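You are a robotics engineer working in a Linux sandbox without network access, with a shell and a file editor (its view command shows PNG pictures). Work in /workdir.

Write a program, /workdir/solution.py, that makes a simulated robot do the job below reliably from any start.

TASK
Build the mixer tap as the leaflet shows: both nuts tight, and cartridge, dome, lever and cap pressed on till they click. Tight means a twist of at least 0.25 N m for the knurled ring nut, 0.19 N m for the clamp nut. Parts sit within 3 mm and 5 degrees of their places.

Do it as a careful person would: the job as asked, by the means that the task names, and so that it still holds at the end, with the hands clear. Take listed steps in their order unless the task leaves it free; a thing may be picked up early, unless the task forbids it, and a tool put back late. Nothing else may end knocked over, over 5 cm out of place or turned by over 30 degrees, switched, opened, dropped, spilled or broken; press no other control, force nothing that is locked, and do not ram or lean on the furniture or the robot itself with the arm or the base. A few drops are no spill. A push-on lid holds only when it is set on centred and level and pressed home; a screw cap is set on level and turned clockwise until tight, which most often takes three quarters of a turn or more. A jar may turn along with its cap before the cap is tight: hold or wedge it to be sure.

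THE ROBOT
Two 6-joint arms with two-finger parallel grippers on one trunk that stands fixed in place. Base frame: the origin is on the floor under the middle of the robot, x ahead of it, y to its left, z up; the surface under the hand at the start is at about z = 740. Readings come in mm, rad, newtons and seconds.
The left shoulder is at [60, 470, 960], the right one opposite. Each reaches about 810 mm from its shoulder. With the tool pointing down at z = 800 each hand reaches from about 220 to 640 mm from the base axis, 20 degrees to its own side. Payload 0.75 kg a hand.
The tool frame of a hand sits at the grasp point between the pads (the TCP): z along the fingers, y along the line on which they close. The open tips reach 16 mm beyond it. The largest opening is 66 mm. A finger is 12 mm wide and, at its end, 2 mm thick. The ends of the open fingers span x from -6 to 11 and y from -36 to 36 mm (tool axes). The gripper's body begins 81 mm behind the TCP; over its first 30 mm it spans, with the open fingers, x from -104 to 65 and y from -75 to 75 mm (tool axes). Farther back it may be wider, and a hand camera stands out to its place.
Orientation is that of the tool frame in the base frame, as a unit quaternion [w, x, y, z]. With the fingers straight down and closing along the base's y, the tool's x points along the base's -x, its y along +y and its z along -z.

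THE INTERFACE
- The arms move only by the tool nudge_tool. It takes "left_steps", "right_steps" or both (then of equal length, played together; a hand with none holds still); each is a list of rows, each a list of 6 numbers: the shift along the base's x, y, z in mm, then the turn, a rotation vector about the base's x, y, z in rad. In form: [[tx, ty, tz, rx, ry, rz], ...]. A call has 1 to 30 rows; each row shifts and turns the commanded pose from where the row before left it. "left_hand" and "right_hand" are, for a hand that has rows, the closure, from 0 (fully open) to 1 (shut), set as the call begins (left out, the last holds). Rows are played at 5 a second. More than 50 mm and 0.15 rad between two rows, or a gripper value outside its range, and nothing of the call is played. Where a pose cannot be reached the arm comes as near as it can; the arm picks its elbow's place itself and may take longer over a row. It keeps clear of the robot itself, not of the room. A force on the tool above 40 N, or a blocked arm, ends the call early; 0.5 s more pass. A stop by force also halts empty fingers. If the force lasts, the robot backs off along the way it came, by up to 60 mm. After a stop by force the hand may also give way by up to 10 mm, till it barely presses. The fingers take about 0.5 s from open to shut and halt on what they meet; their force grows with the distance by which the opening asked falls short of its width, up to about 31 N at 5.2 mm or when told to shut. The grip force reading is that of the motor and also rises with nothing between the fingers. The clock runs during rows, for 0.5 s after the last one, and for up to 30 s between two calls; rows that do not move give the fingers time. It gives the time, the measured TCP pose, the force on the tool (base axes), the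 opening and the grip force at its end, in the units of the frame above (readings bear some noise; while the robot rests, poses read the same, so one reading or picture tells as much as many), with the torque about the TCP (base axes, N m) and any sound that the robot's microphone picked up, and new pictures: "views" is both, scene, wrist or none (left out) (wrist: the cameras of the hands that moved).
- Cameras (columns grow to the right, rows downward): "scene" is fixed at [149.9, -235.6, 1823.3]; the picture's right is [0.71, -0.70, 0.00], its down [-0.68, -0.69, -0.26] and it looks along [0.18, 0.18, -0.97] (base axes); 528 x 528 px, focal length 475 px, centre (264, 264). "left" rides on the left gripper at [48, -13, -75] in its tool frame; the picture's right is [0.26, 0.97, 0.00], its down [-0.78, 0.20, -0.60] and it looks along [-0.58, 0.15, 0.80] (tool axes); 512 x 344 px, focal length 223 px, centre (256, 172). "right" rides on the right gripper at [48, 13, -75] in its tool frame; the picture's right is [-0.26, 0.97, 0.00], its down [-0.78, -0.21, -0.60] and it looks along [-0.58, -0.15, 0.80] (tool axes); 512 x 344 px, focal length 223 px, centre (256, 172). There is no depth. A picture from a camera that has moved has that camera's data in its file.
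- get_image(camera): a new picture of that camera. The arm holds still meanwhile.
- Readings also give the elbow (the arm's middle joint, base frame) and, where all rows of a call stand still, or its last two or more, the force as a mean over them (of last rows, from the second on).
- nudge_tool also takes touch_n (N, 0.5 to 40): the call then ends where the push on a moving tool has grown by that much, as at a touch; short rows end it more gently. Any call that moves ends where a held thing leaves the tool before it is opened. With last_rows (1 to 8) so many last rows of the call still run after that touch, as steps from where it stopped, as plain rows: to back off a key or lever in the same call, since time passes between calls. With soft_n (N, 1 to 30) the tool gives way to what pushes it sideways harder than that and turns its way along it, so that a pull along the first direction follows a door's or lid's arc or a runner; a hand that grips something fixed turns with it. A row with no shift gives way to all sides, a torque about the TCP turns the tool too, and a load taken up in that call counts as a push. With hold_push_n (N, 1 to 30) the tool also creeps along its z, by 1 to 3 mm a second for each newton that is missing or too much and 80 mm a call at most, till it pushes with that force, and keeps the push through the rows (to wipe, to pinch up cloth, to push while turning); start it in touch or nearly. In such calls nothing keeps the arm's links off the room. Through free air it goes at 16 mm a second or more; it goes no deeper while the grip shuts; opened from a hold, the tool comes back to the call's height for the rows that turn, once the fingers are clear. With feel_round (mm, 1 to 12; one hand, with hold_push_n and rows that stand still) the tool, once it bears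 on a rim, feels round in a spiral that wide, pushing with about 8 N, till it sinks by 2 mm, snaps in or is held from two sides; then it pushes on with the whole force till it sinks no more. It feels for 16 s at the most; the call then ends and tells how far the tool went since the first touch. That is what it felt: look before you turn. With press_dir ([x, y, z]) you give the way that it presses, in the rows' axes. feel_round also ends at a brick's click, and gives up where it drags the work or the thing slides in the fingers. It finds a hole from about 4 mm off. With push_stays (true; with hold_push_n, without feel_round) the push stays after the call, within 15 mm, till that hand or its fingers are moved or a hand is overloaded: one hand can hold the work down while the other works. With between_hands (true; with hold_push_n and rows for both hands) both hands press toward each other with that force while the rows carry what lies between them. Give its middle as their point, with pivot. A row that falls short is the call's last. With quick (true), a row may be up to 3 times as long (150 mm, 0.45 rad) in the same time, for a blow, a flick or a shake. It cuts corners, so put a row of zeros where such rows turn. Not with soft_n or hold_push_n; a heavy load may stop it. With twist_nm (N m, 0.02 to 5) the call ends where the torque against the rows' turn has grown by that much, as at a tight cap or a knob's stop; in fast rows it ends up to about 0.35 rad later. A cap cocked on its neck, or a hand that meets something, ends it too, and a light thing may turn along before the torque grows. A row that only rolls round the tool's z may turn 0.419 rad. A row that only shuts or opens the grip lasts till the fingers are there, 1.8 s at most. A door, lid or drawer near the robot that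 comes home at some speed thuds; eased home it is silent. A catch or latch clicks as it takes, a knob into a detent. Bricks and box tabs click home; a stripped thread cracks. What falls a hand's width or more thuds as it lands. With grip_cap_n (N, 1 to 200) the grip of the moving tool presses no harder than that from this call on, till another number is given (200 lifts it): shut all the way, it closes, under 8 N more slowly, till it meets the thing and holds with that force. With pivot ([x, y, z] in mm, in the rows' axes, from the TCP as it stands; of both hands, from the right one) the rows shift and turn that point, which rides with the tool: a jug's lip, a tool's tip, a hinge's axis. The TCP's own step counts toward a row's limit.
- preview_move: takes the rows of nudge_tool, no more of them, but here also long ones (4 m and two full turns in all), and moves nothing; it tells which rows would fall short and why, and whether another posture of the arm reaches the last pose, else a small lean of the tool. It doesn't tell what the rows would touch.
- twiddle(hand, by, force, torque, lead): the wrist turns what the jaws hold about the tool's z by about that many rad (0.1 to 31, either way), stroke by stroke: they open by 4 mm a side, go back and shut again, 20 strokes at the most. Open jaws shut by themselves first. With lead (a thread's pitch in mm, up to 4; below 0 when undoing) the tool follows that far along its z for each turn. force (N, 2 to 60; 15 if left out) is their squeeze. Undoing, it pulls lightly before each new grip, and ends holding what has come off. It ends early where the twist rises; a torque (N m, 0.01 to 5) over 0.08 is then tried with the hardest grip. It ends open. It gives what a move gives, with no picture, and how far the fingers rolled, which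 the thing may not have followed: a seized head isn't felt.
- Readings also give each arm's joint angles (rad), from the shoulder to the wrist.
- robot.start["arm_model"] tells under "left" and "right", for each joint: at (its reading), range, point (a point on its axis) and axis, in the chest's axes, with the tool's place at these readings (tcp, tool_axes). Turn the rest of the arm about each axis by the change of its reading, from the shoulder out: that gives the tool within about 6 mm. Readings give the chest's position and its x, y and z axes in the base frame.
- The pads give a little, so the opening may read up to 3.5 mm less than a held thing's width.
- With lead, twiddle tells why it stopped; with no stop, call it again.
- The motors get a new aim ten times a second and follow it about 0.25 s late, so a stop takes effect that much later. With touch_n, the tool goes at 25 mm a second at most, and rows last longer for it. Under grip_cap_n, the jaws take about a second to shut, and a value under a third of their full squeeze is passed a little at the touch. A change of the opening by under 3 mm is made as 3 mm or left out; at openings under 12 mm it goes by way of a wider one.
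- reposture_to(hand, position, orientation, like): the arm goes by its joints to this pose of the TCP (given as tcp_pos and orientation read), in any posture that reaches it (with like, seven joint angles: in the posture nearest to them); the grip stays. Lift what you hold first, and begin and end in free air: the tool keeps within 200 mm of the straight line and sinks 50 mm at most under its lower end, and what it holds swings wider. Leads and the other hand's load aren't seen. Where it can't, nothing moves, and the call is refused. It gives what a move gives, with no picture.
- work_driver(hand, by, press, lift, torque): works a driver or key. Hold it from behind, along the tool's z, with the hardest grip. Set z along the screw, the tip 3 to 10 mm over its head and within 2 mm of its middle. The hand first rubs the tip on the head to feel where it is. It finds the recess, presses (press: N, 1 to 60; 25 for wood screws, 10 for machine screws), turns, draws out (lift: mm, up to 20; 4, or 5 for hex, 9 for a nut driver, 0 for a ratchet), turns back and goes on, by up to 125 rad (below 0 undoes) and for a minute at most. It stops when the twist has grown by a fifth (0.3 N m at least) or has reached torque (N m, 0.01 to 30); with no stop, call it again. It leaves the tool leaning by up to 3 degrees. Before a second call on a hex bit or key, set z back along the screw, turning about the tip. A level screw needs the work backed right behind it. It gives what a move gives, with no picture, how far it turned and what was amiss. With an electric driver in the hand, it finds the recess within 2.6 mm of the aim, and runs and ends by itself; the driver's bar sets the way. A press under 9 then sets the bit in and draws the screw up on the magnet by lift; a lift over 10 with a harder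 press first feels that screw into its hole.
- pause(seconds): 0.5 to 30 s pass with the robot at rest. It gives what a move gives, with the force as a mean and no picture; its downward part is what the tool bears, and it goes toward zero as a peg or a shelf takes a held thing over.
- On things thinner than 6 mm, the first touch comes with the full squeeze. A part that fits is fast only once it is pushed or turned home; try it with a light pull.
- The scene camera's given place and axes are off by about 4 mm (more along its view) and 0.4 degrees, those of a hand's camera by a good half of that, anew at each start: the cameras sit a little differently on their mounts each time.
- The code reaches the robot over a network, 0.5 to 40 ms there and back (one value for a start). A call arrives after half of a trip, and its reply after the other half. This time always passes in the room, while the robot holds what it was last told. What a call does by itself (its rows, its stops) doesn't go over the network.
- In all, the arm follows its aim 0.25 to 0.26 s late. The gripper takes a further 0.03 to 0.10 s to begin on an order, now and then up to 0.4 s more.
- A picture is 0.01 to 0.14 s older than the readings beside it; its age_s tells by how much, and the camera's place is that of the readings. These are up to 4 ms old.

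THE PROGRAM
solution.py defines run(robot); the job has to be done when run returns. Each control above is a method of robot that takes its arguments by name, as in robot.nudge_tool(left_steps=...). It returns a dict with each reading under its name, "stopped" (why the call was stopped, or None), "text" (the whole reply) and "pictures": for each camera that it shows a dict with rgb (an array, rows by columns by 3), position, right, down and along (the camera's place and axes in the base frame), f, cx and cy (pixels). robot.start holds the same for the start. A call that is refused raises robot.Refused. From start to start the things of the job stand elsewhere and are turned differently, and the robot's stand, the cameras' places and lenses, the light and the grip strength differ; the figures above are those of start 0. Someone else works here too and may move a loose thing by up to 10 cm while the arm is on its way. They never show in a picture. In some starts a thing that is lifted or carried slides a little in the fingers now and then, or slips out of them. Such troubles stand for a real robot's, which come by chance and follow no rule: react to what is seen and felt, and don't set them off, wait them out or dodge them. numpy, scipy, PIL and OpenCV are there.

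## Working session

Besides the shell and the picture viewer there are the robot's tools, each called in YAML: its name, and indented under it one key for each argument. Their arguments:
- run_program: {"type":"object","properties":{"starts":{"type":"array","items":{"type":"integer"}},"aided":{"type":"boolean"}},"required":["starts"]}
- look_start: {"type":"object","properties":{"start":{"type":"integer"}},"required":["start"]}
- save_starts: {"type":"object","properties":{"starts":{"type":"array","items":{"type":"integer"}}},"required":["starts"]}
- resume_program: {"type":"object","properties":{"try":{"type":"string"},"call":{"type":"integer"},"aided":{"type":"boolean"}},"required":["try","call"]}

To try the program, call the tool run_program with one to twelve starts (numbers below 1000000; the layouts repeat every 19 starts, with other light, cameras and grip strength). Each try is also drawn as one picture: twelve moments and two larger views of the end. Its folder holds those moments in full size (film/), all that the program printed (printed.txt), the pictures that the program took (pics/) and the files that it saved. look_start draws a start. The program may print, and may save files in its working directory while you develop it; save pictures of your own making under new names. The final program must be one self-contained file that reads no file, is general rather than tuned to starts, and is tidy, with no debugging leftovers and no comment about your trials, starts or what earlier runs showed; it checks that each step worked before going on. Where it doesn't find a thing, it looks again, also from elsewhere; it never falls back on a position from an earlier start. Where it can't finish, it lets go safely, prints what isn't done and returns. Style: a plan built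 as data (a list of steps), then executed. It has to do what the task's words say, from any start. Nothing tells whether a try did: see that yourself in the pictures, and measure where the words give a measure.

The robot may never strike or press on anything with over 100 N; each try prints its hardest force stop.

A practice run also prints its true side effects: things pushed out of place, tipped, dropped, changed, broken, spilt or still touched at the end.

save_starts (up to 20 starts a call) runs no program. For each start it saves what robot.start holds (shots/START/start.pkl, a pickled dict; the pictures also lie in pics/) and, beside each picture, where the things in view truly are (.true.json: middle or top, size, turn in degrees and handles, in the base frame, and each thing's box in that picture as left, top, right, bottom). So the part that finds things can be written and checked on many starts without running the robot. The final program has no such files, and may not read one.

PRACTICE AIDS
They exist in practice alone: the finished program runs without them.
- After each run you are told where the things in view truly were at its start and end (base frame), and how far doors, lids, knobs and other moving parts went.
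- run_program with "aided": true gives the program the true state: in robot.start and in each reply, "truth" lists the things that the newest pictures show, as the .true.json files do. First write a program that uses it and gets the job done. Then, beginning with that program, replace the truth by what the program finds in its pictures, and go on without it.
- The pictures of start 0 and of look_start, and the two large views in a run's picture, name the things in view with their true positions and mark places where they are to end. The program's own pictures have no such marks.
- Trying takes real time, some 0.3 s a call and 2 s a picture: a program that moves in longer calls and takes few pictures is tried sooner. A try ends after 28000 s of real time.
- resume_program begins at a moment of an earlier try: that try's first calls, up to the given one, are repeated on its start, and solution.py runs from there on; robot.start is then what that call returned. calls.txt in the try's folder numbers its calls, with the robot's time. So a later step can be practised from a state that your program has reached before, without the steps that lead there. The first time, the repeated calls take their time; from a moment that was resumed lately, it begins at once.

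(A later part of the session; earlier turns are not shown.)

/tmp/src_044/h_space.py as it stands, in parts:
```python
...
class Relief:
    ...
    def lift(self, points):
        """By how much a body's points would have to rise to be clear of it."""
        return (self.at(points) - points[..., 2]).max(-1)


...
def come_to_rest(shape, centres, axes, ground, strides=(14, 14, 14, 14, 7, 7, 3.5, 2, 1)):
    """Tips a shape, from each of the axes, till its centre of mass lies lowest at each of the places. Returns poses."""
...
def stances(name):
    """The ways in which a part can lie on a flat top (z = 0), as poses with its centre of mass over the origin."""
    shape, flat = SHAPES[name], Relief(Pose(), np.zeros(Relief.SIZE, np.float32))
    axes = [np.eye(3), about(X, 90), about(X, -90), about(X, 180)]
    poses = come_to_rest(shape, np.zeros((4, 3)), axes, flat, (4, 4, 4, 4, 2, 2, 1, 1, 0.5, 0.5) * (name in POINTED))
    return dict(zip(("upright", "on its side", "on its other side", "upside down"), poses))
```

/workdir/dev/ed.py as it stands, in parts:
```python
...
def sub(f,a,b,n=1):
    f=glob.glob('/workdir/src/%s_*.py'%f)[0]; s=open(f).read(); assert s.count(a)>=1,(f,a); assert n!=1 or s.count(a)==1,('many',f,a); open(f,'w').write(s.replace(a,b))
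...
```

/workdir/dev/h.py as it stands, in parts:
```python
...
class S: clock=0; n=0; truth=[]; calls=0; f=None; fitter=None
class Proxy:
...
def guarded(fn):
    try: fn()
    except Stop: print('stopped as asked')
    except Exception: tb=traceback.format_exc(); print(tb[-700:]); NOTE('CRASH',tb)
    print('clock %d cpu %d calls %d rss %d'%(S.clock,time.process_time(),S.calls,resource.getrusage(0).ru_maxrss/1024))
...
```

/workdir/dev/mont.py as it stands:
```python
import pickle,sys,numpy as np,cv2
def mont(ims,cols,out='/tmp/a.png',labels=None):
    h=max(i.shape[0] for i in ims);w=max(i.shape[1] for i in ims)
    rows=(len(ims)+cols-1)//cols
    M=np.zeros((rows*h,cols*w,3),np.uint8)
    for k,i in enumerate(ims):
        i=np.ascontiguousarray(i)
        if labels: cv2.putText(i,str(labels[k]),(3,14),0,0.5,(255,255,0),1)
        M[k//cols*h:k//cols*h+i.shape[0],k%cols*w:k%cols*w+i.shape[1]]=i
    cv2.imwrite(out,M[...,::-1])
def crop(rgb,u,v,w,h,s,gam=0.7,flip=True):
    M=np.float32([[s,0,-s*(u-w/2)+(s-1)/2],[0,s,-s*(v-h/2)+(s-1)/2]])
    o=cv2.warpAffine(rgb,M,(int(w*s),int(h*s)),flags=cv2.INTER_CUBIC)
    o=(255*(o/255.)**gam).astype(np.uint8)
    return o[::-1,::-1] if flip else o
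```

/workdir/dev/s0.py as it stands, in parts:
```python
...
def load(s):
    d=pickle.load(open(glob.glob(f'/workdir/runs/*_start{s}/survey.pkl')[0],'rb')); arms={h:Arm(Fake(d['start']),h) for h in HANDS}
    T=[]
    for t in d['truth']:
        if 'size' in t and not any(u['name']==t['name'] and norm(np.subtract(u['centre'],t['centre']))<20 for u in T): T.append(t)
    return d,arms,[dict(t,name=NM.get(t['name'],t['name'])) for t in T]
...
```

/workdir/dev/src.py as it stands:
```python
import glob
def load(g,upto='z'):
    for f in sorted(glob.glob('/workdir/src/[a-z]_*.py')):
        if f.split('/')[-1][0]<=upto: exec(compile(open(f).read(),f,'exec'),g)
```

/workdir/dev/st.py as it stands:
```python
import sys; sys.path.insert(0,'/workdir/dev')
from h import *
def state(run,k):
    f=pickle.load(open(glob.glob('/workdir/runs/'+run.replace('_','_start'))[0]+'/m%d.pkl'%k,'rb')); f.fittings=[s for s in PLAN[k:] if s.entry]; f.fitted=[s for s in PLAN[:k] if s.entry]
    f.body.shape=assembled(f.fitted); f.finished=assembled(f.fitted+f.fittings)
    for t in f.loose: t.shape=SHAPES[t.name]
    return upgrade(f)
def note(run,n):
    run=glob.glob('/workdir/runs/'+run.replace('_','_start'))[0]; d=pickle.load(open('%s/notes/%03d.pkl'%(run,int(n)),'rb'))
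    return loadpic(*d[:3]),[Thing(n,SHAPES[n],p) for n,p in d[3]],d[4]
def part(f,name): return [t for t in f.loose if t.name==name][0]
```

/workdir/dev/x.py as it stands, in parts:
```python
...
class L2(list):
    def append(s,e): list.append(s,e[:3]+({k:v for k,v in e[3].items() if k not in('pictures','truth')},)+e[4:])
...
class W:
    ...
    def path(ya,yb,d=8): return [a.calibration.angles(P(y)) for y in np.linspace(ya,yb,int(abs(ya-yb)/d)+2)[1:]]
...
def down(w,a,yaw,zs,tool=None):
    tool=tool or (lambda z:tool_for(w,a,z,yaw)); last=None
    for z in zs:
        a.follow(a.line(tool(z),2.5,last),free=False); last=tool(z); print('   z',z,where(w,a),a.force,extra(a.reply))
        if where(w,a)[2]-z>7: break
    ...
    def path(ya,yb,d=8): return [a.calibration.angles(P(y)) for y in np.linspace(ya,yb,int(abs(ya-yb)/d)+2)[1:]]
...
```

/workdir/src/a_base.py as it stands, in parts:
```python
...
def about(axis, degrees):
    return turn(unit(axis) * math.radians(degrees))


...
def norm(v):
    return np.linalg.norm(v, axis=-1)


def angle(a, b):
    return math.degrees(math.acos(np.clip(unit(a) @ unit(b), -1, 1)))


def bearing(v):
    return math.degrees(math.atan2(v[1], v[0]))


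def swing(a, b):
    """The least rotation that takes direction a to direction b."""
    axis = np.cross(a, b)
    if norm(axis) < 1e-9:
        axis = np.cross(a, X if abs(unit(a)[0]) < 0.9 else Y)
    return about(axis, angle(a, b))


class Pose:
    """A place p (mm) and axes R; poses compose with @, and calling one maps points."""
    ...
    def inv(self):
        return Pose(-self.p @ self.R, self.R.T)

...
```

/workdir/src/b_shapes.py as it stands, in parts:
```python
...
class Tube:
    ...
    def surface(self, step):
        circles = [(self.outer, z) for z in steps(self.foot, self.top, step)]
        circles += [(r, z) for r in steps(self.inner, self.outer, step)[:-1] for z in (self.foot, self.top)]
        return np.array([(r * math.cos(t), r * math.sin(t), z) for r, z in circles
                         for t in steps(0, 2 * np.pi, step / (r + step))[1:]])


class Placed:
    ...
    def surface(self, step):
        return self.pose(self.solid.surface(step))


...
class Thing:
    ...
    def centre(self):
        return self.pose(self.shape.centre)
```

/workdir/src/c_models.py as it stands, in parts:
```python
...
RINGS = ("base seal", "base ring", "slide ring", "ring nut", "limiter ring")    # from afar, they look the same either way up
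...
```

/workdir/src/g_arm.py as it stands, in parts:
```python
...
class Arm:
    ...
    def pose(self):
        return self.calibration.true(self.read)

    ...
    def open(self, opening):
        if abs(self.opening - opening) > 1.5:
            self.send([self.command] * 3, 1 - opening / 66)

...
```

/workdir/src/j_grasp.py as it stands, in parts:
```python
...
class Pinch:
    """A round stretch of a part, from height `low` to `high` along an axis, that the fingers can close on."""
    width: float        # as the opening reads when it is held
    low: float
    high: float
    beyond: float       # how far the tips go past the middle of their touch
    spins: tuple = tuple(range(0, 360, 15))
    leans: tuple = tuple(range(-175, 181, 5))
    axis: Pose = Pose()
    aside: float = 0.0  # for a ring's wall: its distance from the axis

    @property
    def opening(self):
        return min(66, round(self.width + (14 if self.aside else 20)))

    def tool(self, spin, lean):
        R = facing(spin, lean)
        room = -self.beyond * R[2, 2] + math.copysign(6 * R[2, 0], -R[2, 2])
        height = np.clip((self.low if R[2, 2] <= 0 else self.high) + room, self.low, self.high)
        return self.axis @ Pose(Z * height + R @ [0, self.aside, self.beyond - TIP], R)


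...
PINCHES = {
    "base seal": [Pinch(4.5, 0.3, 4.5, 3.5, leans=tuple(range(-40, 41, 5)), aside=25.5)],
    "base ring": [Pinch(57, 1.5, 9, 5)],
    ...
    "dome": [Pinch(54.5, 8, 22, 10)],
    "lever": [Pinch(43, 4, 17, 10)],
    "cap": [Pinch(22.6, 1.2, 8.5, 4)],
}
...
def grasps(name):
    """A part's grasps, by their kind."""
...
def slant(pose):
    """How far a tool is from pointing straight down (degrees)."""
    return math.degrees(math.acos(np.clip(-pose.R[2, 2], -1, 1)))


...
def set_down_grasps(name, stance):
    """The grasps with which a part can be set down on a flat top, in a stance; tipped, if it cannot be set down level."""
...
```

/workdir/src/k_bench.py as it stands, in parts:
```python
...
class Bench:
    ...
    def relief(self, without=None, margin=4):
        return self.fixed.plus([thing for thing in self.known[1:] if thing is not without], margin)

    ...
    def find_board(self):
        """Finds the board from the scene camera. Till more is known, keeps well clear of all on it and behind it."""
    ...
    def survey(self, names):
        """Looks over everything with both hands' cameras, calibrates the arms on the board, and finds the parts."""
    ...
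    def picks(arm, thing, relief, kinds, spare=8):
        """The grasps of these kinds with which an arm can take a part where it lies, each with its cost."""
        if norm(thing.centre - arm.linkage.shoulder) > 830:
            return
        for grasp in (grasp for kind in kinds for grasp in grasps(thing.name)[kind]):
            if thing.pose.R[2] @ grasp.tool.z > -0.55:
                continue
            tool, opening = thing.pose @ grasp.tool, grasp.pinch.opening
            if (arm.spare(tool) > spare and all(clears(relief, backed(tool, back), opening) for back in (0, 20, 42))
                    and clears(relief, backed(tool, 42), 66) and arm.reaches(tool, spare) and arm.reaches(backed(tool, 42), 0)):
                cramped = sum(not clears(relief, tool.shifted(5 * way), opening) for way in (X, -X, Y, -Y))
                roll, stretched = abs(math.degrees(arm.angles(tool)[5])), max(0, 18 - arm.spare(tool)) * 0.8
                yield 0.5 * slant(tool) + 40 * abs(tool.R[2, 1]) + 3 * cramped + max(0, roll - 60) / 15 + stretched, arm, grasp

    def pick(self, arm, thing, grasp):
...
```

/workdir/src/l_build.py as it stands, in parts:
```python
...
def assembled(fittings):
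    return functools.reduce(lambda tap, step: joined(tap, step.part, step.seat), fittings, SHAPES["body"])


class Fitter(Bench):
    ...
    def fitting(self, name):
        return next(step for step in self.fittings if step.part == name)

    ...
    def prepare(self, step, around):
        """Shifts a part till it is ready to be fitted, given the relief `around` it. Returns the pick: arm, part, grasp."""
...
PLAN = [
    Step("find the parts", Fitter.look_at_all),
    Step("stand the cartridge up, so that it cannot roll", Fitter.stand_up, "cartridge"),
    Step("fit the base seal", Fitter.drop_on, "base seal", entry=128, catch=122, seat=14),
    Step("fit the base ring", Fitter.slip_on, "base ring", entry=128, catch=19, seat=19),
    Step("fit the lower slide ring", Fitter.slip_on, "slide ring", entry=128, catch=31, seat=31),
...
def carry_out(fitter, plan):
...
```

```bash
cd /workdir; tail -25 runs/050_start207/calls.txt | cut -c1-200; ls runs/050_start207/pics | tail -12; python3 - <<'E'
import sys,glob,cv2; sys.path.insert(0,'dev')
from mont import mont
fs=sorted(glob.glob('runs/050_start207/pics/*.png'))[-3:]+['runs/050_start207/film/'+sorted(__import__('os').listdir('runs/050_start207/film'))[-1]]
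fs+=['runs/050_start201/pics/%s_right.png'%k for k in (698,700,702,704)]
ims=[cv2.imread(f)[...,::-1] for f in fs]
ims=[cv2.resize(i,(512,344)) for i in ims]
mont(ims,3,labels=[f.split('start')[1] for f in fs])
E
```

```text
544 1130.8 s nudge_tool
545 1131.9 s nudge_tool
546 1139.2 s nudge_tool
547 1143.5 s nudge_tool
548 1144.2 s nudge_tool
549 1145.5 s nudge_tool
550 1147.5 s nudge_tool
551 1148.4 s nudge_tool
552 1149.7 s nudge_tool
553 1151.5 s nudge_tool
554 1153.2 s nudge_tool
555 1159.2 s nudge_tool
556 1159.9 s nudge_tool
557 1162.5 s nudge_tool
558 1163.4 s nudge_tool
559 1164.3 s nudge_tool
560 1165.3 s nudge_tool
561 1166.8 s nudge_tool
562 1168.3 s nudge_tool
563 1169.9 s nudge_tool
564 1170.8 s nudge_tool
565 1172.1 s nudge_tool
566 1173.4 s nudge_tool
567 1174.8 s nudge_tool
568 1179.7 s nudge_tool
550_right.json
550_right.png
559_right.json
559_right.png
576_right.json
576_right.png
587_right.json
587_right.png
601_right.json
601_right.png
610_right.json
610_right.png
```

View /tmp/a.png

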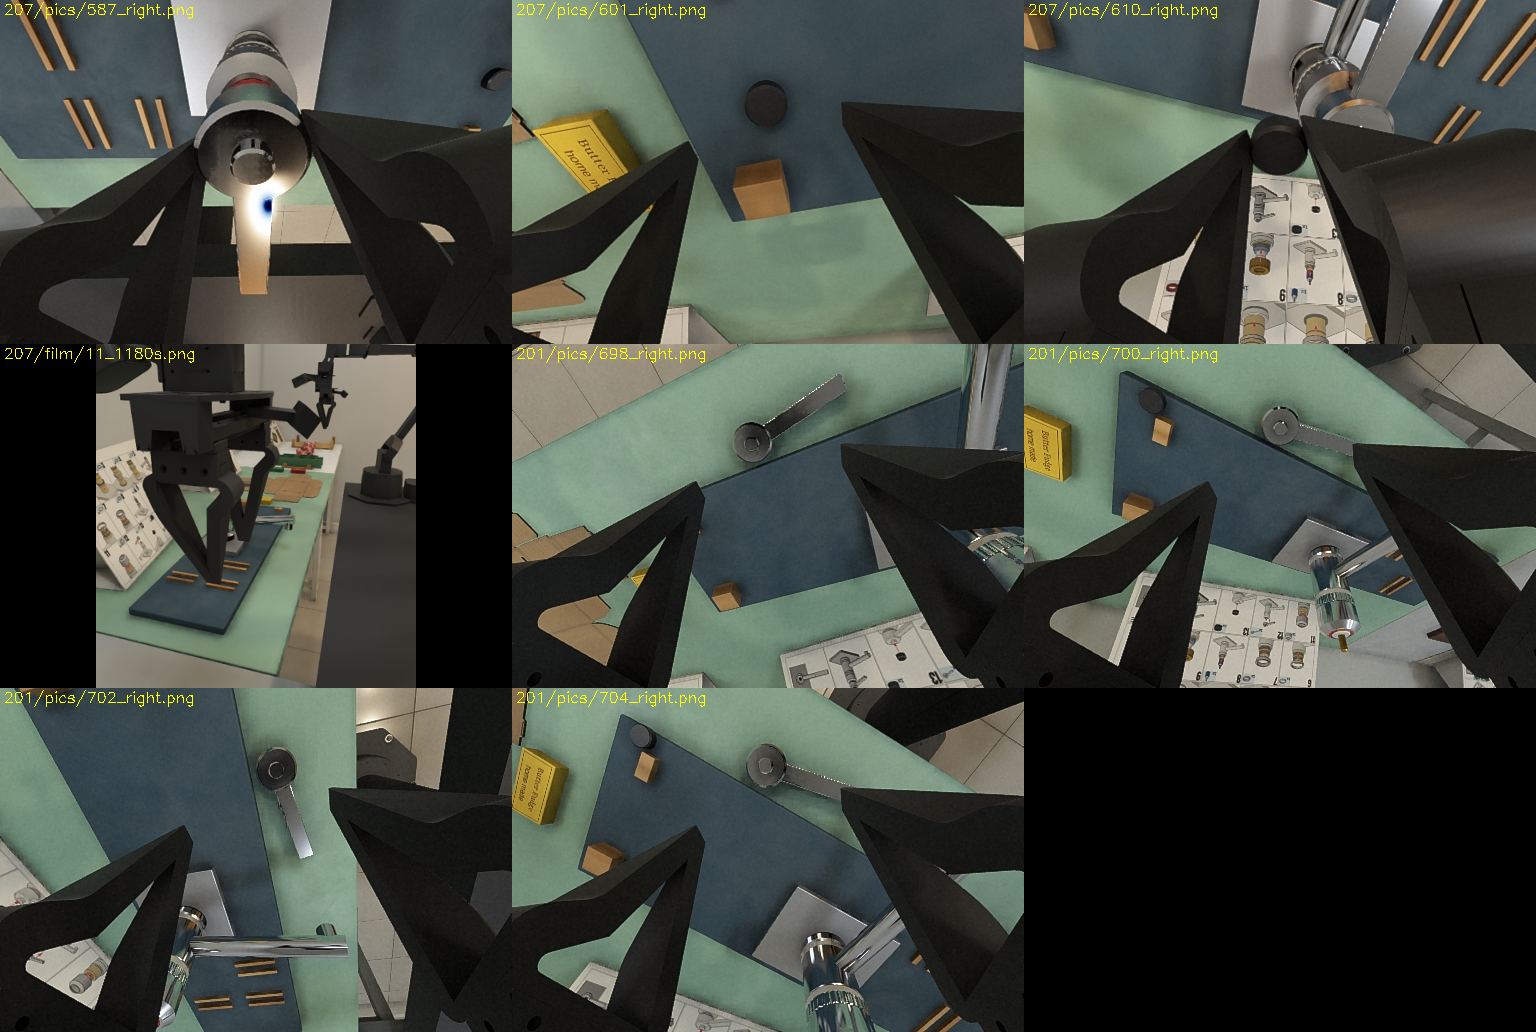

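```bash
cd /workdir; cp solution.py /tmp/solution_050.py; cp -r src /tmp/src_050; cat dev/k9.py dev/k11.py dev/ed.py; ls runs | tail -30 | tr '\n' ' '; ls runs/044_start125 | head -40 | tr '\n' ' '
```

```text
"""offline: mounts and first move for each fitting, from a saved state; set-downs are noisy.  k9.py run k [seed] [last]"""
import sys; sys.path.insert(0,'/workdir/dev')
from h import *
run,k=sys.argv[1:3]; k=int(k); rng=np.random.default_rng(int(sys.argv[3]) if len(sys.argv)>3 else 0); last=int(sys.argv[4]) if len(sys.argv)>4 else 99
from st import state; f=state(run,k)
def pick(arm,thing,grasp): f._p=(arm,thing,grasp); return True
def set_down(arm,tool,rest):
    a,t,g=f._p; print('   shift',t.name,a.hand,g.kind,t.centre,'->',rest.p,'t%d'%angle(rest.z,Z),'slant %d'%slant(tool)); t.pose=rest; t.pose=rest.turned(about(Z,rng.normal()*1),t.centre).shifted(rng.normal(size=3)*[2.5,2.5,0])
f.pick=pick; f.set_down=set_down
for s in PLAN[k:last]:
    t0=time.time()
    try:
        if s.action in (Fitter.stand_up,Fitter.make_room): s.action(f,s)
        elif s.entry:
            a,t,g=f.prepare(s,f.relief); m=f.mounts(s)[a,g.kind][1]
            print(s.part,a.hand,g.kind,'roll %d'%np.degrees(a.calibration.angles(f.seat(s.entry)@m.tool)[5]),'%.1fs'%(time.time()-t0)); f.attach(s,t)
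    except Trouble as e: print('TROUBLE',e)
"""offline: a part lands upside down here and there.  k11.py run k name"""
import sys; sys.path.insert(0,'/workdir/dev')
from st import *
run,k,name=sys.argv[1:4]; k=int(k); rng=np.random.default_rng(0)
for trial in range(int(sys.argv[4])):
    f=state(run,k); t=part(f,name)
    rests=list(f.rests(name,'upside down',f.relief(t),4)); rests=[r for r in rests if norm((r.p-f.body.pose.p)[:2])<300]
    t.pose=rests[rng.integers(len(rests))]; print('at',t.centre)
    def pick(arm,thing,grasp): f._p=(arm,thing,grasp); return True
    def set_down(arm,tool,rest):
        a,t,g=f._p; print('   shift',a.hand,g.kind,'slant %d'%slant(t.pose@g.tool),'->',rest.p,'t%d'%angle(rest.z,Z),'slant %d'%slant(tool)); t.pose=rest
    f.pick=pick; f.set_down=set_down; t0=time.time()
    try: a,t,g=f.prepare(f.fitting(name),f.relief); print('  ok',a.hand,g.kind,'%.1fs'%(time.time()-t0))
    except Trouble as e: print('  TROUBLE',e)
import glob
def sub(f,a,b,n=1):
    f=glob.glob('/workdir/src/%s_*.py'%f)[0]; s=open(f).read(); assert s.count(a)>=1,(f,a); assert n!=1 or s.count(a)==1,('many',f,a); open(f,'w').write(s.replace(a,b))
def between(f,a,b,new):
    """replaces from the start of a up to (not including) b"""
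    f=glob.glob('/workdir/src/%s_*.py'%f)[0]; s=open(f).read(); i=s.index(a); j=s.index(b,i+1) if b else len(s); open(f,'w').write(s[:i]+new+s[j:])
042_start113 042_start95 042_start97 042_start98 043_start109 044_start114 044_start115 044_start116 044_start119 044_start121 044_start125 044_start127 044_start128 044_start131 044_start147 045_start116 046_start116 047_start110 048_start110 049_start110 050_start200 050_start201 050_start202 050_start203 050_start204 050_start205 050_start206 050_start207 050_start208 050_start209 calls.txt film film.png log.txt m0.pkl m1.pkl m10.pkl m11.pkl m12.pkl m13.pkl m14.pkl m15.pkl m16.pkl m17.pkl m18.pkl m19.pkl m2.pkl m20.pkl m21.pkl m22.pkl m23.pkl m3.pkl m4.pkl m5.pkl m6.pkl m7.pkl m8.pkl m9.pkl notes pics printed.txt solution.py trace.txt 
```

```bash
cd /workdir; cat dev/st.py; grep -n "lever" runs/044_start125/log.txt | cut -c1-220 | head -20
cat > dev/k12.py <<'E'
"""offline: share of resting poses of a part, near edges, that have no pick at all.  k12.py run k name count"""
import sys; sys.path.insert(0,'/workdir/dev')
from st import *
run,k,name=sys.argv[1:4]; k=int(k); rng=np.random.default_rng(0)
f=state(run,k); t=part(f,name); shape=t.shape; ground=f.ground; relief=f.relief(t,1); other=f.relief(t,0)
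bad=n=0
while n<int(sys.argv[4]):
    st=list(stances(name).values())[0 if rng.random()<.7 or name in RINGS else rng.integers(4)]
    c=f.board.pose([rng.uniform(-170,110),rng.uniform(-360,360),0])
    t.pose=come_to_rest(shape,[c],[about(Z,rng.uniform(0,360))@st.R],ground)[0]
    P=t.pose(shape.surface(4))
    if other.lift(P)>1 or t.centre[2]>790 or min(norm(t.centre-a.linkage.shoulder) for a in f.arms)>620: continue
    if name in RINGS and angle(t.pose.z,Z)>50: continue
    n+=1
    if not any(any(f.picks(a,t,relief,grasps(name),1)) for a in f.arms):
        bad+=1; l=f.board.pose.inv@t.pose
        if len(sys.argv)>5: print('  none',l(shape.centre),'tilt %d yaw %d'%(angle(t.pose.z,Z),bearing(l.R[:,0])))
print(name,bad,'of',n)
E
export OMP_NUM_THREADS=1 OPENBLAS_NUM_THREADS=1; mkdir -p /tmp/w; cd /tmp/w; time python3 /workdir/dev/k12.py 044_start125 19 lever 200 v
```

```text
import sys; sys.path.insert(0,'/workdir/dev')
from h import *
def state(run,k):
    f=pickle.load(open(glob.glob('/workdir/runs/'+run.replace('_','_start'))[0]+'/m%d.pkl'%k,'rb')); f.fittings=[s for s in PLAN[k:] if s.entry]; f.fitted=[s for s in PLAN[:k] if s.entry]
    f.body.shape=assembled(f.fitted); f.finished=assembled(f.fitted+f.fittings)
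    for t in f.loose: t.shape=SHAPES[t.name]
    return upgrade(f)
def note(run,n):
    run=glob.glob('/workdir/runs/'+run.replace('_','_start'))[0]; d=pickle.load(open('%s/notes/%03d.pkl'%(run,int(n)),'rb'))
    return loadpic(*d[:3]),[Thing(n,SHAPES[n],p) for n,p in d[3]],d[4]
def part(f,name): return [t for t in f.loose if t.name==name][0]
4:99.6 found #1 slide ring [409.8 167.0 766.7] t0 0.80; slide ring [510.1 167.1 766.7] t0 0.81; clamp nut [535.7 243.2 769.0] t0 0.71; limiter ring [378.6 -58.6 760.2] t0 0.80; base seal [410.2 81.7 765.5] t0 0.66; cartr
265:1306.6 STEP set the lever on (19) cpu 91 calls 667
266:1306.6 pick right lever (0 -20 45) [346.8 -192.5 765.4] tilt 24.06 slant 4.98 
267:1313.1 see lever 0.06 [2.2 -0.1 0.1] [0.1 0.4 0.4] #85 T[322.0 -179.0 754.0] t22 y-157
268:1326.8 searched lever False (([328.1 -199.8 755.5] 25.75)) #86 lever [328.1 -199.8 755.5] t25 0.68
269:1326.8 pick right lever (0 -20 45) [328.1 -199.8 755.5] tilt 25.75 slant 12.13 
270:1338.9 see lever 0.73 [0.0 0.1 0.6] [-0.7 1.0 0.2] #87 T[322.0 -179.0 754.0] t22 y-157
272:1351.6 set down lever [425.8 -223.9 756.0] tilt 0.00 slant 20.00 
273:1357.5 load lever 43.30 0.63 [0.4 0.0 1.0] [-0.1 2.3 -1.4] #88 T[407.0 -193.0 790.0] t3 y-148
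275:1366.6 see lever 0.66 [-0.6 0.2 0.0] [-0.0 0.0 0.3] #89 T[407.0 -193.0 769.0] t0 y-150
276:1366.6 pick right lever (0 -15 195) [416.3 -210.7 768.0] tilt 0.00 slant 15.00 
277:1376.1 see lever 0.73 [-0.6 -0.5 -0.0] [0.0 0.0 -0.4] #90 T[407.0 -193.0 769.0] t0 y-150
279:1394.1 load lever 42.90 0.70 [-0.0 -0.0 0.4] [0.1 0.3 0.5] #91 T[446.0 -47.0 951.0] t0 y-91
288:1408.0 STEP click the lever home (20) cpu 102 calls 721Traceback (most recent call last):
  File "/workdir/dev/k12.py", line 5, in <module>
    f=state(run,k); t=part(f,name); shape=t.shape; ground=f.ground; relief=f.relief(t,1); other=f.relief(t,0)
  File "/workdir/dev/st.py", line 4, in state
    f=pickle.load(open(glob.glob('/workdir/runs/'+run.replace('_','_start'))[0]+'/m%d.pkl'%k,'rb')); f.fittings=[s for s in PLAN[k:] if s.entry]; f.fitted=[s for s in PLAN[:k] if s.entry]
                       ~~~~~~~~~~~~~~~~~~~~~~~~~~~~~~~~~~~~~~~~~~~~~~~~~~~~~^^^
IndexError: list index out of range

real	0m0.715s
user	0m0.576s
sys	0m0.083s
```

```bash
export OMP_NUM_THREADS=1 OPENBLAS_NUM_THREADS=1; cd /tmp/w; time python3 /workdir/dev/k12.py 044_125 19 lever 300 v
```

```text
  none [ -0.1 165.2  20.1] tilt 89 yaw -164
  none [  -8.1 -220.2   20.1] tilt 89 yaw -170
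  none [  53.8 -128.    22.3] tilt 90 yaw -73
  none [-143.7  -78.2   -4. ] tilt 0 yaw 26
  none [-158.7  152.3    6.8] tilt 90 yaw -154
  none [-107.7   41.6   11.3] tilt 14 yaw 4
  none [-127.4   64.8    6.7] tilt 90 yaw -109
  none [-54.1  82.2  12. ] tilt 0 yaw -110
  none [-62.8  47.4  15.8] tilt 20 yaw -5
  none [-43.7 271.3  20.1] tilt 89 yaw -143
  none [ -27.2 -249.5   20. ] tilt 90 yaw 81
  none [  54.6 -271.9   20.1] tilt 89 yaw 44
  none [-115.7  135.3    5.9] tilt 91 yaw -86
  none [-47.3 275.8  20.1] tilt 89 yaw -153
  none [-15.8 303.6  21.2] tilt 91 yaw 120
  none [ -15.6 -234.9   23.4] tilt 89 yaw 138
  none [ 20.7 316.7  18.8] tilt 84 yaw -134
  none [ -62.7 -241.3   20.1] tilt 89 yaw 136
  none [ -63.8 -175.3   20.1] tilt 89 yaw 110
  none [-48.7 248.7  20.5] tilt 89 yaw 95
  none [-145.3 -140.3    6.6] tilt 90 yaw -129
  none [-72.8  45.5  12. ] tilt 0 yaw -8
  none [-112.   -37.5    9.9] tilt 17 yaw -171
  none [  -8.9 -265.2   20.1] tilt 89 yaw 1
  none [-146.2  262.1    4.1] tilt 89 yaw -75
  none [-169.2 -304.     4.1] tilt 89 yaw -115
  none [ -38.4 -280.1   22.5] tilt 90 yaw 11
  none [  -4.8 -106.1   20.1] tilt 89 yaw 39
  none [-138.9  -57.9    7. ] tilt 90 yaw 142
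  none [-91.8 130.2  20.1] tilt 89 yaw 99
  none [-133.9 -262.6    6.7] tilt 90 yaw -123
lever 31 of 300
real	0m5.540s
user	0m5.420s
sys	0m0.116s
```

```bash
export OMP_NUM_THREADS=1 OPENBLAS_NUM_THREADS=1; cd /tmp/w; 
cat > /workdir/dev/k13.py <<'E'
"""offline: a part lands in a stance here and there.  k13.py run k name stance count"""
import sys; sys.path.insert(0,'/workdir/dev')
from st import *
run,k,name,stance=sys.argv[1:5]; k=int(k); rng=np.random.default_rng(0)
for trial in range(int(sys.argv[5])):
    f=state(run,k); t=part(f,name)
    rests=list(f.rests(name,stance,f.relief(t),2)); rests=[r for r in rests if norm((r.p-f.body.pose.p)[:2])<300]
    t.pose=rests[rng.integers(len(rests))]; out='at %s'%t.centre
    def pick(arm,thing,grasp): f._p=(arm,thing,grasp); return True
    def set_down(arm,tool,rest):
        global out
        a,t,g=f._p; out+=' | %s %s sl%d -> t%d sl%d'%(a.hand[0],g.kind,slant(t.pose@g.tool),angle(rest.z,Z),slant(tool)); t.pose=rest
    f.pick=pick; f.set_down=set_down; t0=time.time()
    try: a,t,g=f.prepare(f.fitting(name),f.relief); print(out,'  ok',a.hand,g.kind,'%.1fs'%(time.time()-t0))
    except Trouble as e: print(out,'  TROUBLE',e,'%.1fs'%(time.time()-t0))
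E
for s in "upside down" "on its side"; do echo $s; timeout 250 python3 /workdir/dev/k13.py 044_125 19 lever "$s" 6; done
```

```text
upside down
on its side
at [ 405.9 -258.1  776.1]   TROUBLE there is no way to take hold of the lever 4.9s
at [273.2  29.6 760.1]   TROUBLE there is no way to take hold of the lever 4.1s
at [608.8 210.3 760.1]   TROUBLE there is no way to take hold of the lever 4.8s
at [585.4 -65.7 760.1]   TROUBLE there is no way to take hold of the lever 4.2s
at [ 646.  -317.6  760.1]   TROUBLE there is no way to take hold of the lever 4.2s
at [ 465.8 -210.   776.1]   TROUBLE there is no way to take hold of the lever 4.1s
```

```bash
export OMP_NUM_THREADS=1 OPENBLAS_NUM_THREADS=1; cd /tmp/w; for p in "cap 21" "dome 17" "limiter_ring 16" "clamp_nut 14" "cartridge 12" "ring_nut 8" "slide_ring 7" "spout 6" "base_ring 3" "base_seal 2"; do set -- $p; timeout 100 python3 /workdir/dev/k12.py 044_125 $2 "${1/_/ }" 300; done
```

```text
cap 8 of 300
dome 1 of 300
limiter ring 5 of 300
clamp nut 4 of 300
cartridge 2 of 300
ring nut 0 of 300
slide ring 0 of 300
spout 0 of 300
base ring 0 of 300
base seal 2 of 300
```

```bash
export OMP_NUM_THREADS=1 OPENBLAS_NUM_THREADS=1; cd /tmp/w; timeout 200 python3 -u /workdir/dev/k13.py 044_125 19 lever "upside down" 4 & 
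for p in "cap 21" "limiter_ring 16" "clamp_nut 14" "cartridge 12" "base_seal 2"; do set -- $p; timeout 100 python3 /workdir/dev/k12.py 044_125 $2 "${1/_/ }" 300 v; done; wait
python3 - <<'E'
import sys; sys.path.insert(0,'/workdir/dev')
from h import *
for s,p in stances('lever').items(): print(s,p.p,angle(p.z,Z),len(set_down_grasps('lever',s)))
print(len(grasps('lever')))
E
grep -h "left the tool\|slipped out" /workdir/runs/0[2-5]*/printed.txt | cut -d: -f1 | sort | uniq -c | sort -rn
```

```text
  none [-50.  -54.9   6. ] tilt 0 yaw -149
  none [-122.1  -78.   -10. ] tilt 0 yaw -89
  none [-149.    36.8   -4. ] tilt 89 yaw 68
  none [-55.4 -43.9   6. ] tilt 0 yaw -1
  none [-49.9  48.5   6. ] tilt 0 yaw 127
  none [  45.4 -345.5   10. ] tilt 89 yaw 85
  none [-123.8   28.7  -10. ] tilt 0 yaw -140
  none [-127.5 -115.2   -4. ] tilt 89 yaw 4
cap 8 of 300
  none [-123.2  -75.2  -12. ] tilt 0 yaw -32
  none [-53.1  29.8   4. ] tilt 0 yaw 40
  none [-50.  -54.9   4. ] tilt 0 yaw -149
  none [-55.4 -43.9   4. ] tilt 0 yaw -1
  none [-121.3  -80.1   -4.4] tilt 30 yaw -112
limiter ring 5 of 300
  none [-69.8  51.5  24.5] tilt 89 yaw 115
  none [-62.8  47.4  13. ] tilt 0 yaw -5
  none [ -27.2 -249.5   24.5] tilt 89 yaw 81
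  none [-112.   -37.5   10.7] tilt 36 yaw -169
clamp nut 4 of 300
  none [  58.4 -358.     4.3] tilt 103 yaw -79
  none [-69.8  51.5  17.5] tilt 89 yaw 115
cartridge 2 of 300
  none [  -4.3 -115.     2.5] tilt 0 yaw 109
  none [  53.2 -312.9   15.4] tilt 27 yaw -134
base seal 2 of 300
at [ 609.8 -245.7  754.4]   TROUBLE there is no way to take hold of the lever 188.8s
upright [16.  0.  0.] 0.00011459665254114654 282
on its side [15.9 12.  22. ] 89.82727978620652 0
on its other side [ 15.9 -12.   22. ] 89.82727978620652 0
upside down [15.2 -0.2 27.5] 176.14185081482321 361
908
      7 fit the base ring
      3 start the clamp nut
      3 fit the spout
      1 x.Trouble
      1 up p [ 434.41 -105.08  910.59] tilt [-1.31  1.51] F [7.7, 7.4, 1.6] w 38.7 g 0.0 stopped in row 4 (right hand)
      1 start the ring nut
      1 stand the cartridge up, so that it cannot roll
      1 fit the base seal
      1    155
```

```bash
cd /workdir; python3 - <<'E'
import sys; sys.path.insert(0,'dev')
from ed import *
sub('j','''    aside: float = 0.0  # for a ring's wall: its distance from the axis

    @property
    def opening(self):
        return min(66, round(self.width + (14 if self.aside else 20)))
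''','''    aside: float = 0.0  # for a ring's wall: its distance from the axis
    room: float = 20.0  # how much wider the fingers open
    toll: float = 0.0   # what it costs more than the part's other pinches

    @property
    def opening(self):
        return min(66, round(self.width + self.room))
''')
sub('j','''        room = -self.beyond * R[2, 2] + math.copysign(6 * R[2, 0], -R[2, 2])
        height = np.clip((self.low if R[2, 2] <= 0 else self.high) + room, self.low, self.high)
''','''        inset = -self.beyond * R[2, 2] + math.copysign(6 * R[2, 0], -R[2, 2])
        height = np.clip((self.low if R[2, 2] <= 0 else self.high) + inset, self.low, self.high)
''')
sub('j','aside=25.5)]','aside=25.5, room=14)]')
sub('j','''    "lever": [Pinch(43, 4, 17, 10)],
''','''    "lever": [Pinch(43, 4, 17, 10),
              Pinch(17, 40, 40, 5, (0, 180), (-105, -90, -75, 75, 90, 105), Pose(Z * 17, swing(Z, -X)), room=14, toll=15)],
''')
sub('j','"""A round stretch of a part, from','"""A stretch of a part, from')
sub('k','''                yield 0.5 * slant(tool) + 40 * abs(tool.R[2, 1]) + 3 * cramped + max(0, roll - 60) / 15 + stretched, arm, grasp
''','''                awkward = 0.5 * slant(tool) + 40 * abs(tool.R[2, 1]) + max(0, roll - 60) / 15
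                yield grasp.pinch.toll + awkward + 3 * cramped + stretched, arm, grasp
''')
E
cat > dev/k14.py <<'E'
"""offline: the lever upright near the board's edges.  k14.py run k count"""
import sys; sys.path.insert(0,'/workdir/dev')
from st import *
run,k=sys.argv[1:3]; k=int(k); rng=np.random.default_rng(0); name='lever'
f=state(run,k); t=part(f,name); shape=t.shape; ground=f.ground; relief=f.relief(t,1); other=f.relief(t,0)
c0=c1=n=0
while n<int(sys.argv[3]):
    R=f.board.pose.R@about(Z,rng.uniform(0,360)); hub=f.board.pose([-127-rng.uniform(0,10),-rng.uniform(130,300),0])
    t.pose=come_to_rest(shape,[hub+R@shape.centre],[R],ground)[0]
    if other.lift(t.pose(shape.surface(4)))>1: continue
    n+=1
    ks={g.kind[0] for a in f.arms for _,_,g in f.picks(a,t,relief,grasps(name),1)}
    c0+=0 not in ks; c1+=not ks
    l=f.board.pose.inv@t.pose
    if not ks: print('  none',l.p,'tilt %d yaw %d'%(angle(t.pose.z,Z),bearing(l.R[:,0])))
print('no hub pick',c0,'no pick',c1,'of',n)
E
export OMP_NUM_THREADS=1 OPENBLAS_NUM_THREADS=1; cd /tmp/w; python3 /workdir/dev/k14.py 044_125 19 400
```

```text
  none [-132.5 -270.3  -15.4] tilt 1 yaw -103
  none [-129.4 -189.6  -13.3] tilt 6 yaw -99
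  none [-130.8 -214.7  -15.3] tilt 1 yaw -101
  none [-129.2 -274.2  -16. ] tilt 0 yaw 96
  none [-130.7 -274.   -16. ] tilt 0 yaw 96
  none [-129.4 -213.5  -15.6] tilt 1 yaw -98
  none [-128.8 -287.4  -15.4] tilt 1 yaw -104
no hub pick 31 no pick 7 of 400
```

```bash
cd /workdir; python3 - <<'E'
import sys; sys.path.insert(0,'dev')
from ed import *
sub('j','Pinch(17, 40, 40, 5,','Pinch(17, 33, 33, 5,')
sub('j','room=14, toll=15','room=12, toll=15')
E
export OMP_NUM_THREADS=1 OPENBLAS_NUM_THREADS=1; cd /tmp/w; python3 /workdir/dev/k14.py 044_125 19 400; python3 /workdir/dev/k12.py 044_125 19 lever 300
python3 - <<'E'
import sys; sys.path.insert(0,'/workdir/dev')
from st import *
print([k for k in grasps('lever') if k[0]==1]); print([g.kind for g in set_down_grasps('lever','upright') if g.kind[0]==1])
E
cd /workdir; awk '$2>1270 && $2<1330' runs/050_start201/calls.txt | head -60 | tr '\n' ';'
```

```text
  none [-129.4 -189.6  -13.3] tilt 6 yaw -99
  none [-129.2 -274.2  -16. ] tilt 0 yaw 96
  none [-130.7 -274.   -16. ] tilt 0 yaw 96
  none [-128.8 -287.4  -15.4] tilt 1 yaw -104
no hub pick 31 no pick 4 of 400
lever 29 of 300
[(1, -105, 0), (1, -90, 0), (1, -75, 0), (1, 75, 0), (1, 90, 0), (1, -90, 180), (1, -75, 180), (1, 75, 180), (1, 90, 180), (1, 105, 180)]
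[(1, -105, 0), (1, -90, 0), (1, -75, 0), (1, 75, 180), (1, 90, 180), (1, 105, 180)]
624 1272.6 s nudge_tool;625 1273.3 s nudge_tool;626 1277.3 s nudge_tool;627 1278.0 s nudge_tool;628 1280.8 s nudge_tool;629 1282.2 s nudge_tool;630 1283.9 s nudge_tool;631 1284.8 s nudge_tool;632 1285.8 s nudge_tool;633 1287.1 s nudge_tool;634 1288.7 s nudge_tool;635 1290.2 s nudge_tool;636 1291.1 s nudge_tool;637 1292.7 s nudge_tool;638 1294.0 s nudge_tool;639 1299.6 s nudge_tool;640 1300.4 s nudge_tool;641 1302.9 s nudge_tool;642 1303.7 s nudge_tool;643 1306.4 s nudge_tool;644 1307.2 s nudge_tool;645 1309.9 s nudge_tool;646 1310.7 s nudge_tool;647 1313.4 s nudge_tool;648 1314.2 s nudge_tool;649 1326.1 s nudge_tool;650 1327.0 s nudge_tool;651 1328.9 s nudge_tool;
```

```bash
cd /workdir; ls shots | tr '\n' ' '; cat >> dev/h.py <<'E'
def afresh(robot,k,stop=None):
    """a new survey in the middle of a try, then the plan from step k on"""
    def go():
        r=Proxy(robot); r.start=dict(pickle.load(open(sorted(glob.glob('/workdir/shots/*/start.pkl'))[0],'rb')),**robot.start)
        f=Fitter(r,PLAN[k:]); f.fitted=[s for s in PLAN[:k] if s.entry]; f.finished=assembled(f.fitted+f.fittings)
        f.find_board(); f.body.shape=assembled(f.fitted); f.survey([s.part for s in f.fittings])
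        carry_out(f,PLAN[k:])
    S.stop=stop; guarded(go)
E
cat > solution.py <<'E'
import sys; sys.path.insert(0,'/workdir/dev')
import h
def run(robot): h.afresh(robot,19)
E
```

```text
0 1 10 11 12 13 14 15 16 17 18 2 3 4 5 6 7 8 9 
```

resume_program:
  try: "050_start201"
  call: 638
  aided: true

```text
start 201: the program ran to its end; ended at 1498 s after 93 calls; force stops 0; side effects: none; picture: runs/051_start201/film.png
truly, at the start (base frame, mm): base seal middle [416.0, 76.0, 765.0], turned -90.0 degrees; base ring middle [516.0, 76.0, 762.0], turned -90.0 degrees; slide ring middle [416.0, 161.0, 766.0], turned -90.0 degrees; swivel spout middle [562.0, -319.0, 772.0], turned 5.0 degrees; slide ring middle [516.0, 161.0, 766.0], turned -90.0 degrees; limiter ring middle [384.0, -64.0, 760.0], turned -65.0 degrees; knurled ring nut middle [416.0, 296.0, 760.0], turned 142.0 degrees; tap cartridge middle [461.0, -164.0, 790.0], turned -90.0 degrees; clamp nut middle [542.0, 237.0, 766.0], turned -45.0 degrees; dome cover middle [461.0, -239.0, 772.0], turned -90.0 degrees; mixer lever middle [337.0, -175.0, 760.0], turned -143.0 degrees; lever cap middle [371.0, -354.0, 761.0], turned -134.0 degrees; tap body middle [491.0, -49.0, 820.0], turned -90.0 degrees; tap parts board middle [466.0, -49.0, 760.0], turned -90.0 degrees
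truly, at the end (base frame, mm): base seal middle [494.0, -46.0, 772.0], turned -122.0 degrees; base ring middle [495.0, -46.0, 781.0], turned -150.0 degrees; slide ring middle [495.0, -47.0, 790.0], turned -64.0 degrees; swivel spout middle [409.0, -46.0, 825.0], turned -91.0 degrees; slide ring middle [495.0, -46.0, 853.0], turned 147.0 degrees; limiter ring middle [495.0, -46.0, 897.0], turned 160.0 degrees; knurled ring nut middle [495.0, -46.0, 863.0], turned -170.0 degrees; tap cartridge middle [495.0, -46.0, 888.0], turned 166.0 degrees; dome cover middle [495.0, -46.0, 886.0], turned 150.0 degrees; mixer lever middle [451.0, -47.0, 922.0], turned -88.0 degrees; lever cap middle [495.0, -46.0, 935.0], turned 103.0 degrees; brown mailer left front ear middle [319.0, -611.0, 741.0], turned to -0.0 degrees (shut 90.0, open 0.0); brown mailer left inner wall middle [408.0, -533.0, 741.0], turned to 0.0 degrees (shut 90.0, open 0.0); brown mailer left wall top middle [408.0, -567.0, 741.0], turned to 0.0 degrees (shut 90.0, open 0.0); brown mailer left outer wall middle [408.0, -602.0, 741.0], turned to -0.0 degrees (shut 90.0, open 0.0); fudge box middle [496.0, -462.0, 749.0], turned -3.0 degrees
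truly, parts that move: brown mailer left front ear turns from 90 (shut) to 0 (open) degrees: -0 at the start, -0 to -0 on the way, -0 at the end; brown mailer left inner wall turns from 90 (shut) to 0 (open) degrees: 0 at the start, 0 to 0 on the way, 0 at the end; brown mailer left wall top turns from 90 (shut) to 0 (open) degrees: 0 at the start, 0 to 0 on the way, 0 at the end; brown mailer left outer wall turns from 90 (shut) to 0 (open) degrees: -0 at the start, -0 to -0 on the way, -0 at the end; brown mailer left lid wing turns from 90 (shut) to 0 (open) degrees: 0 at the start, 0 to 0 on the way, 0 at the end; brown mailer left back ear turns from 90 (shut) to 0 (open) degrees: 0 at the start, 0 to 0 on the way, 0 at the end
the tap is built
clock 1498 cpu 25 calls 93 rss 359
```

```bash
cd /workdir; cut -c1-200 runs/051_start201/log.txt
```

```text
1340.9 calibrated left 10 0.76 [-1.4 0.0 0.8 4.2 -2.0 -0.6] [-0.4 -4.7 1.5] [495.7 -47.8 756.0] 
1392.2 calibrated right 11 0.70 [-0.3 -0.4 -0.1 0.8 1.8 2.7] [5.0 -2.4 -1.5] [495.9 -48.1 756.0] 
1392.2 found #1 cap [374.9 -353.0 762.1] t0 0.82; lever [333.7 -206.0 752.0] t0 0.73
1392.2 STEP set the lever on (19) cpu 23 calls 45
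1392.2 pick right lever (0 15 45) [333.7 -206.0 752.0] tilt 0.02 slant 15.01 
1413.7 see lever 0.63 [1.3 -0.2 -0.0] [-0.0 -0.0 0.1] #2 T[328.0 -177.0 753.0] t0 y-169
1420.7 at [-0.1 0.8 -0.3] [0.6 3.0 -6.3] 
1434.5 load lever 43.20 0.65 [0.4 0.0 -0.6] [-0.4 -1.9 -2.8] #3 T[451.0 -50.0 958.0] t1 y-87
1434.5 body 0.48 plate 15.00 [-0.2 0.4 -0.0] -0.08 #4 T[495.0 -46.0 820.0] t0 y-90
1439.2 over right (0 15 45) 12.48 [-0.2 0.8 170.3 0.2 0.3] 
1440.7 lower [-0.3 -0.0 155.6 0.1 0.4] [17.1 17.2 1.1] 
1442.2 press 8 [0.5 0.1 153.5 0.1 -0.2] [2.2 2.7 9.7] 
1443.8 press 14 [0.4 0.0 153.4 0.3 -0.3] [-1.5 -1.8 12.7] 
1445.3 press 20 [0.4 -0.2 153.1 0.3 -0.3] [3.9 4.4 19.7] 
1446.8    !! heard: snap None 
1446.8 press 26 [-0.3 -1.0 148.1 -0.1 0.2] [7.5 9.0 22.9] 
1452.0 STEP click the lever home (20) cpu 24 calls 71
1452.0 STEP set the cap on (21) cpu 24 calls 71
1452.0 pick right cap (0 -15 0) [374.9 -353.0 762.1] tilt 0.39 slant 15.35 
1458.2 see cap 0.60 [0.5 0.3 -0.0] [-0.0 -0.0 -0.1] #5 T[375.0 -351.0 761.0] t0 y-134
1465.7 at [0.2 0.5 -0.3] [1.0 0.3 4.1] 
1480.6 load cap 22.90 0.81 [-0.8 -0.1 0.6] [-0.0 -0.5 -0.1] #6 T[495.0 -92.0 958.0] t1 y103
1480.6 body 0.47 plate 35.84 [-0.4 -0.4 -0.0] -0.05 #7 T[495.0 -46.0 820.0] t0 y-90
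1484.4 over right (0 -15 0) 15.21 [-0.1 -0.5 187.1 0.1 -0.1] 
1486.0 lower [0.8 0.8 174.0 0.4 -0.1] [9.0 8.2 8.0] 
1487.5    !! heard: snap None 
1487.5 press 8 [0.6 -0.1 172.9 0.1 0.1] [4.8 2.9 11.8] 
1492.4 STEP click the cap home (22) cpu 25 calls 92
1492.4 STEP take the hands away (23) cpu 25 calls 92
```

```bash
cd /workdir; cat > solution.py <<'E'
import sys; sys.path.insert(0,'/workdir/dev')
import h, numpy as np
def run(robot):
    picks=h.Bench.picks; down=h.Bench.set_down; n=[0]
    def only(arm,thing,relief,kinds,spare=8):
        real=any(thing is t for t in F[0].loose) if F else False
        return picks(arm,thing,relief,[k for k in kinds if not(real and thing.name=='lever' and n[0]<2 and k[0]==0)],spare)
    def counted(self,*a): n[0]+=1; return down(self,*a)
    F=[]; init=h.Fitter.__init__
    def keep(self,*a): init(self,*a); F.append(self)
    h.Fitter.__init__=keep; h.Bench.picks=staticmethod(only); h.Bench.set_down=counted
    h.afresh(robot,19,21)
E
```

```text
(no output)
```

resume_program:
  try: "050_start201"
  call: 638
  aided: true

```text
start 201: the program ran to its end; ended at 1562 s after 133 calls; force stops 0; side effects: none; picture: runs/052_start201/film.png
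truly, at the start (base frame, mm): base seal middle [416.0, 76.0, 765.0], turned -90.0 degrees; base ring middle [516.0, 76.0, 762.0], turned -90.0 degrees; slide ring middle [416.0, 161.0, 766.0], turned -90.0 degrees; swivel spout middle [562.0, -319.0, 772.0], turned 5.0 degrees; slide ring middle [516.0, 161.0, 766.0], turned -90.0 degrees; limiter ring middle [384.0, -64.0, 760.0], turned -65.0 degrees; knurled ring nut middle [416.0, 296.0, 760.0], turned 142.0 degrees; tap cartridge middle [461.0, -164.0, 790.0], turned -90.0 degrees; clamp nut middle [542.0, 237.0, 766.0], turned -45.0 degrees; dome cover middle [461.0, -239.0, 772.0], turned -90.0 degrees; mixer lever middle [337.0, -175.0, 760.0], turned -143.0 degrees; lever cap middle [371.0, -354.0, 761.0], turned -134.0 degrees; tap body middle [491.0, -49.0, 820.0], turned -90.0 degrees; tap parts board middle [466.0, -49.0, 760.0], turned -90.0 degrees
truly, at the end (base frame, mm): base seal middle [494.0, -46.0, 772.0], turned -122.0 degrees; base ring middle [495.0, -46.0, 781.0], turned -150.0 degrees; slide ring middle [495.0, -47.0, 790.0], turned -64.0 degrees; swivel spout middle [409.0, -46.0, 825.0], turned -91.0 degrees; slide ring middle [495.0, -46.0, 853.0], turned 147.0 degrees; limiter ring middle [495.0, -46.0, 897.0], turned 159.0 degrees; knurled ring nut middle [495.0, -46.0, 863.0], turned -170.0 degrees; tap cartridge middle [495.0, -46.0, 888.0], turned 165.0 degrees; dome cover middle [495.0, -46.0, 886.0], turned 150.0 degrees; mixer lever middle [451.0, -47.0, 921.0], turned -89.0 degrees; lever cap middle [375.0, -351.0, 761.0], turned -134.0 degrees; tap body middle [495.0, -46.0, 820.0], turned -90.0 degrees; tap parts board middle [469.0, -46.0, 760.0], turned -90.0 degrees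; leaflet middle [800.0, -111.0, 873.0], turned -82.0 degrees
truly, parts that move: brown mailer left inner wall turns from 90 (shut) to 0 (open) degrees: 0 at the start, 0 to 0 on the way, 0 at the end; brown mailer left wall top turns from 90 (shut) to 0 (open) degrees: 0 at the start, 0 to 0 on the way, 0 at the end; brown mailer left outer wall turns from 90 (shut) to 0 (open) degrees: -0 at the start, -0 to -0 on the way, -0 at the end; brown mailer front wall turns from 90 (shut) to 0 (open) degrees: 0 at the start, 0 to 0 on the way, 0 at the end; brown mailer left front ear turns from 90 (shut) to 0 (open) degrees: -0 at the start, -0 to -0 on the way, -0 at the end; brown mailer left back ear turns from 90 (shut) to 0 (open) degrees: 0 at the start, 0 to 0 on the way, 0 at the end
stopped as asked
clock 1561 cpu 32 calls 133 rss 359
```

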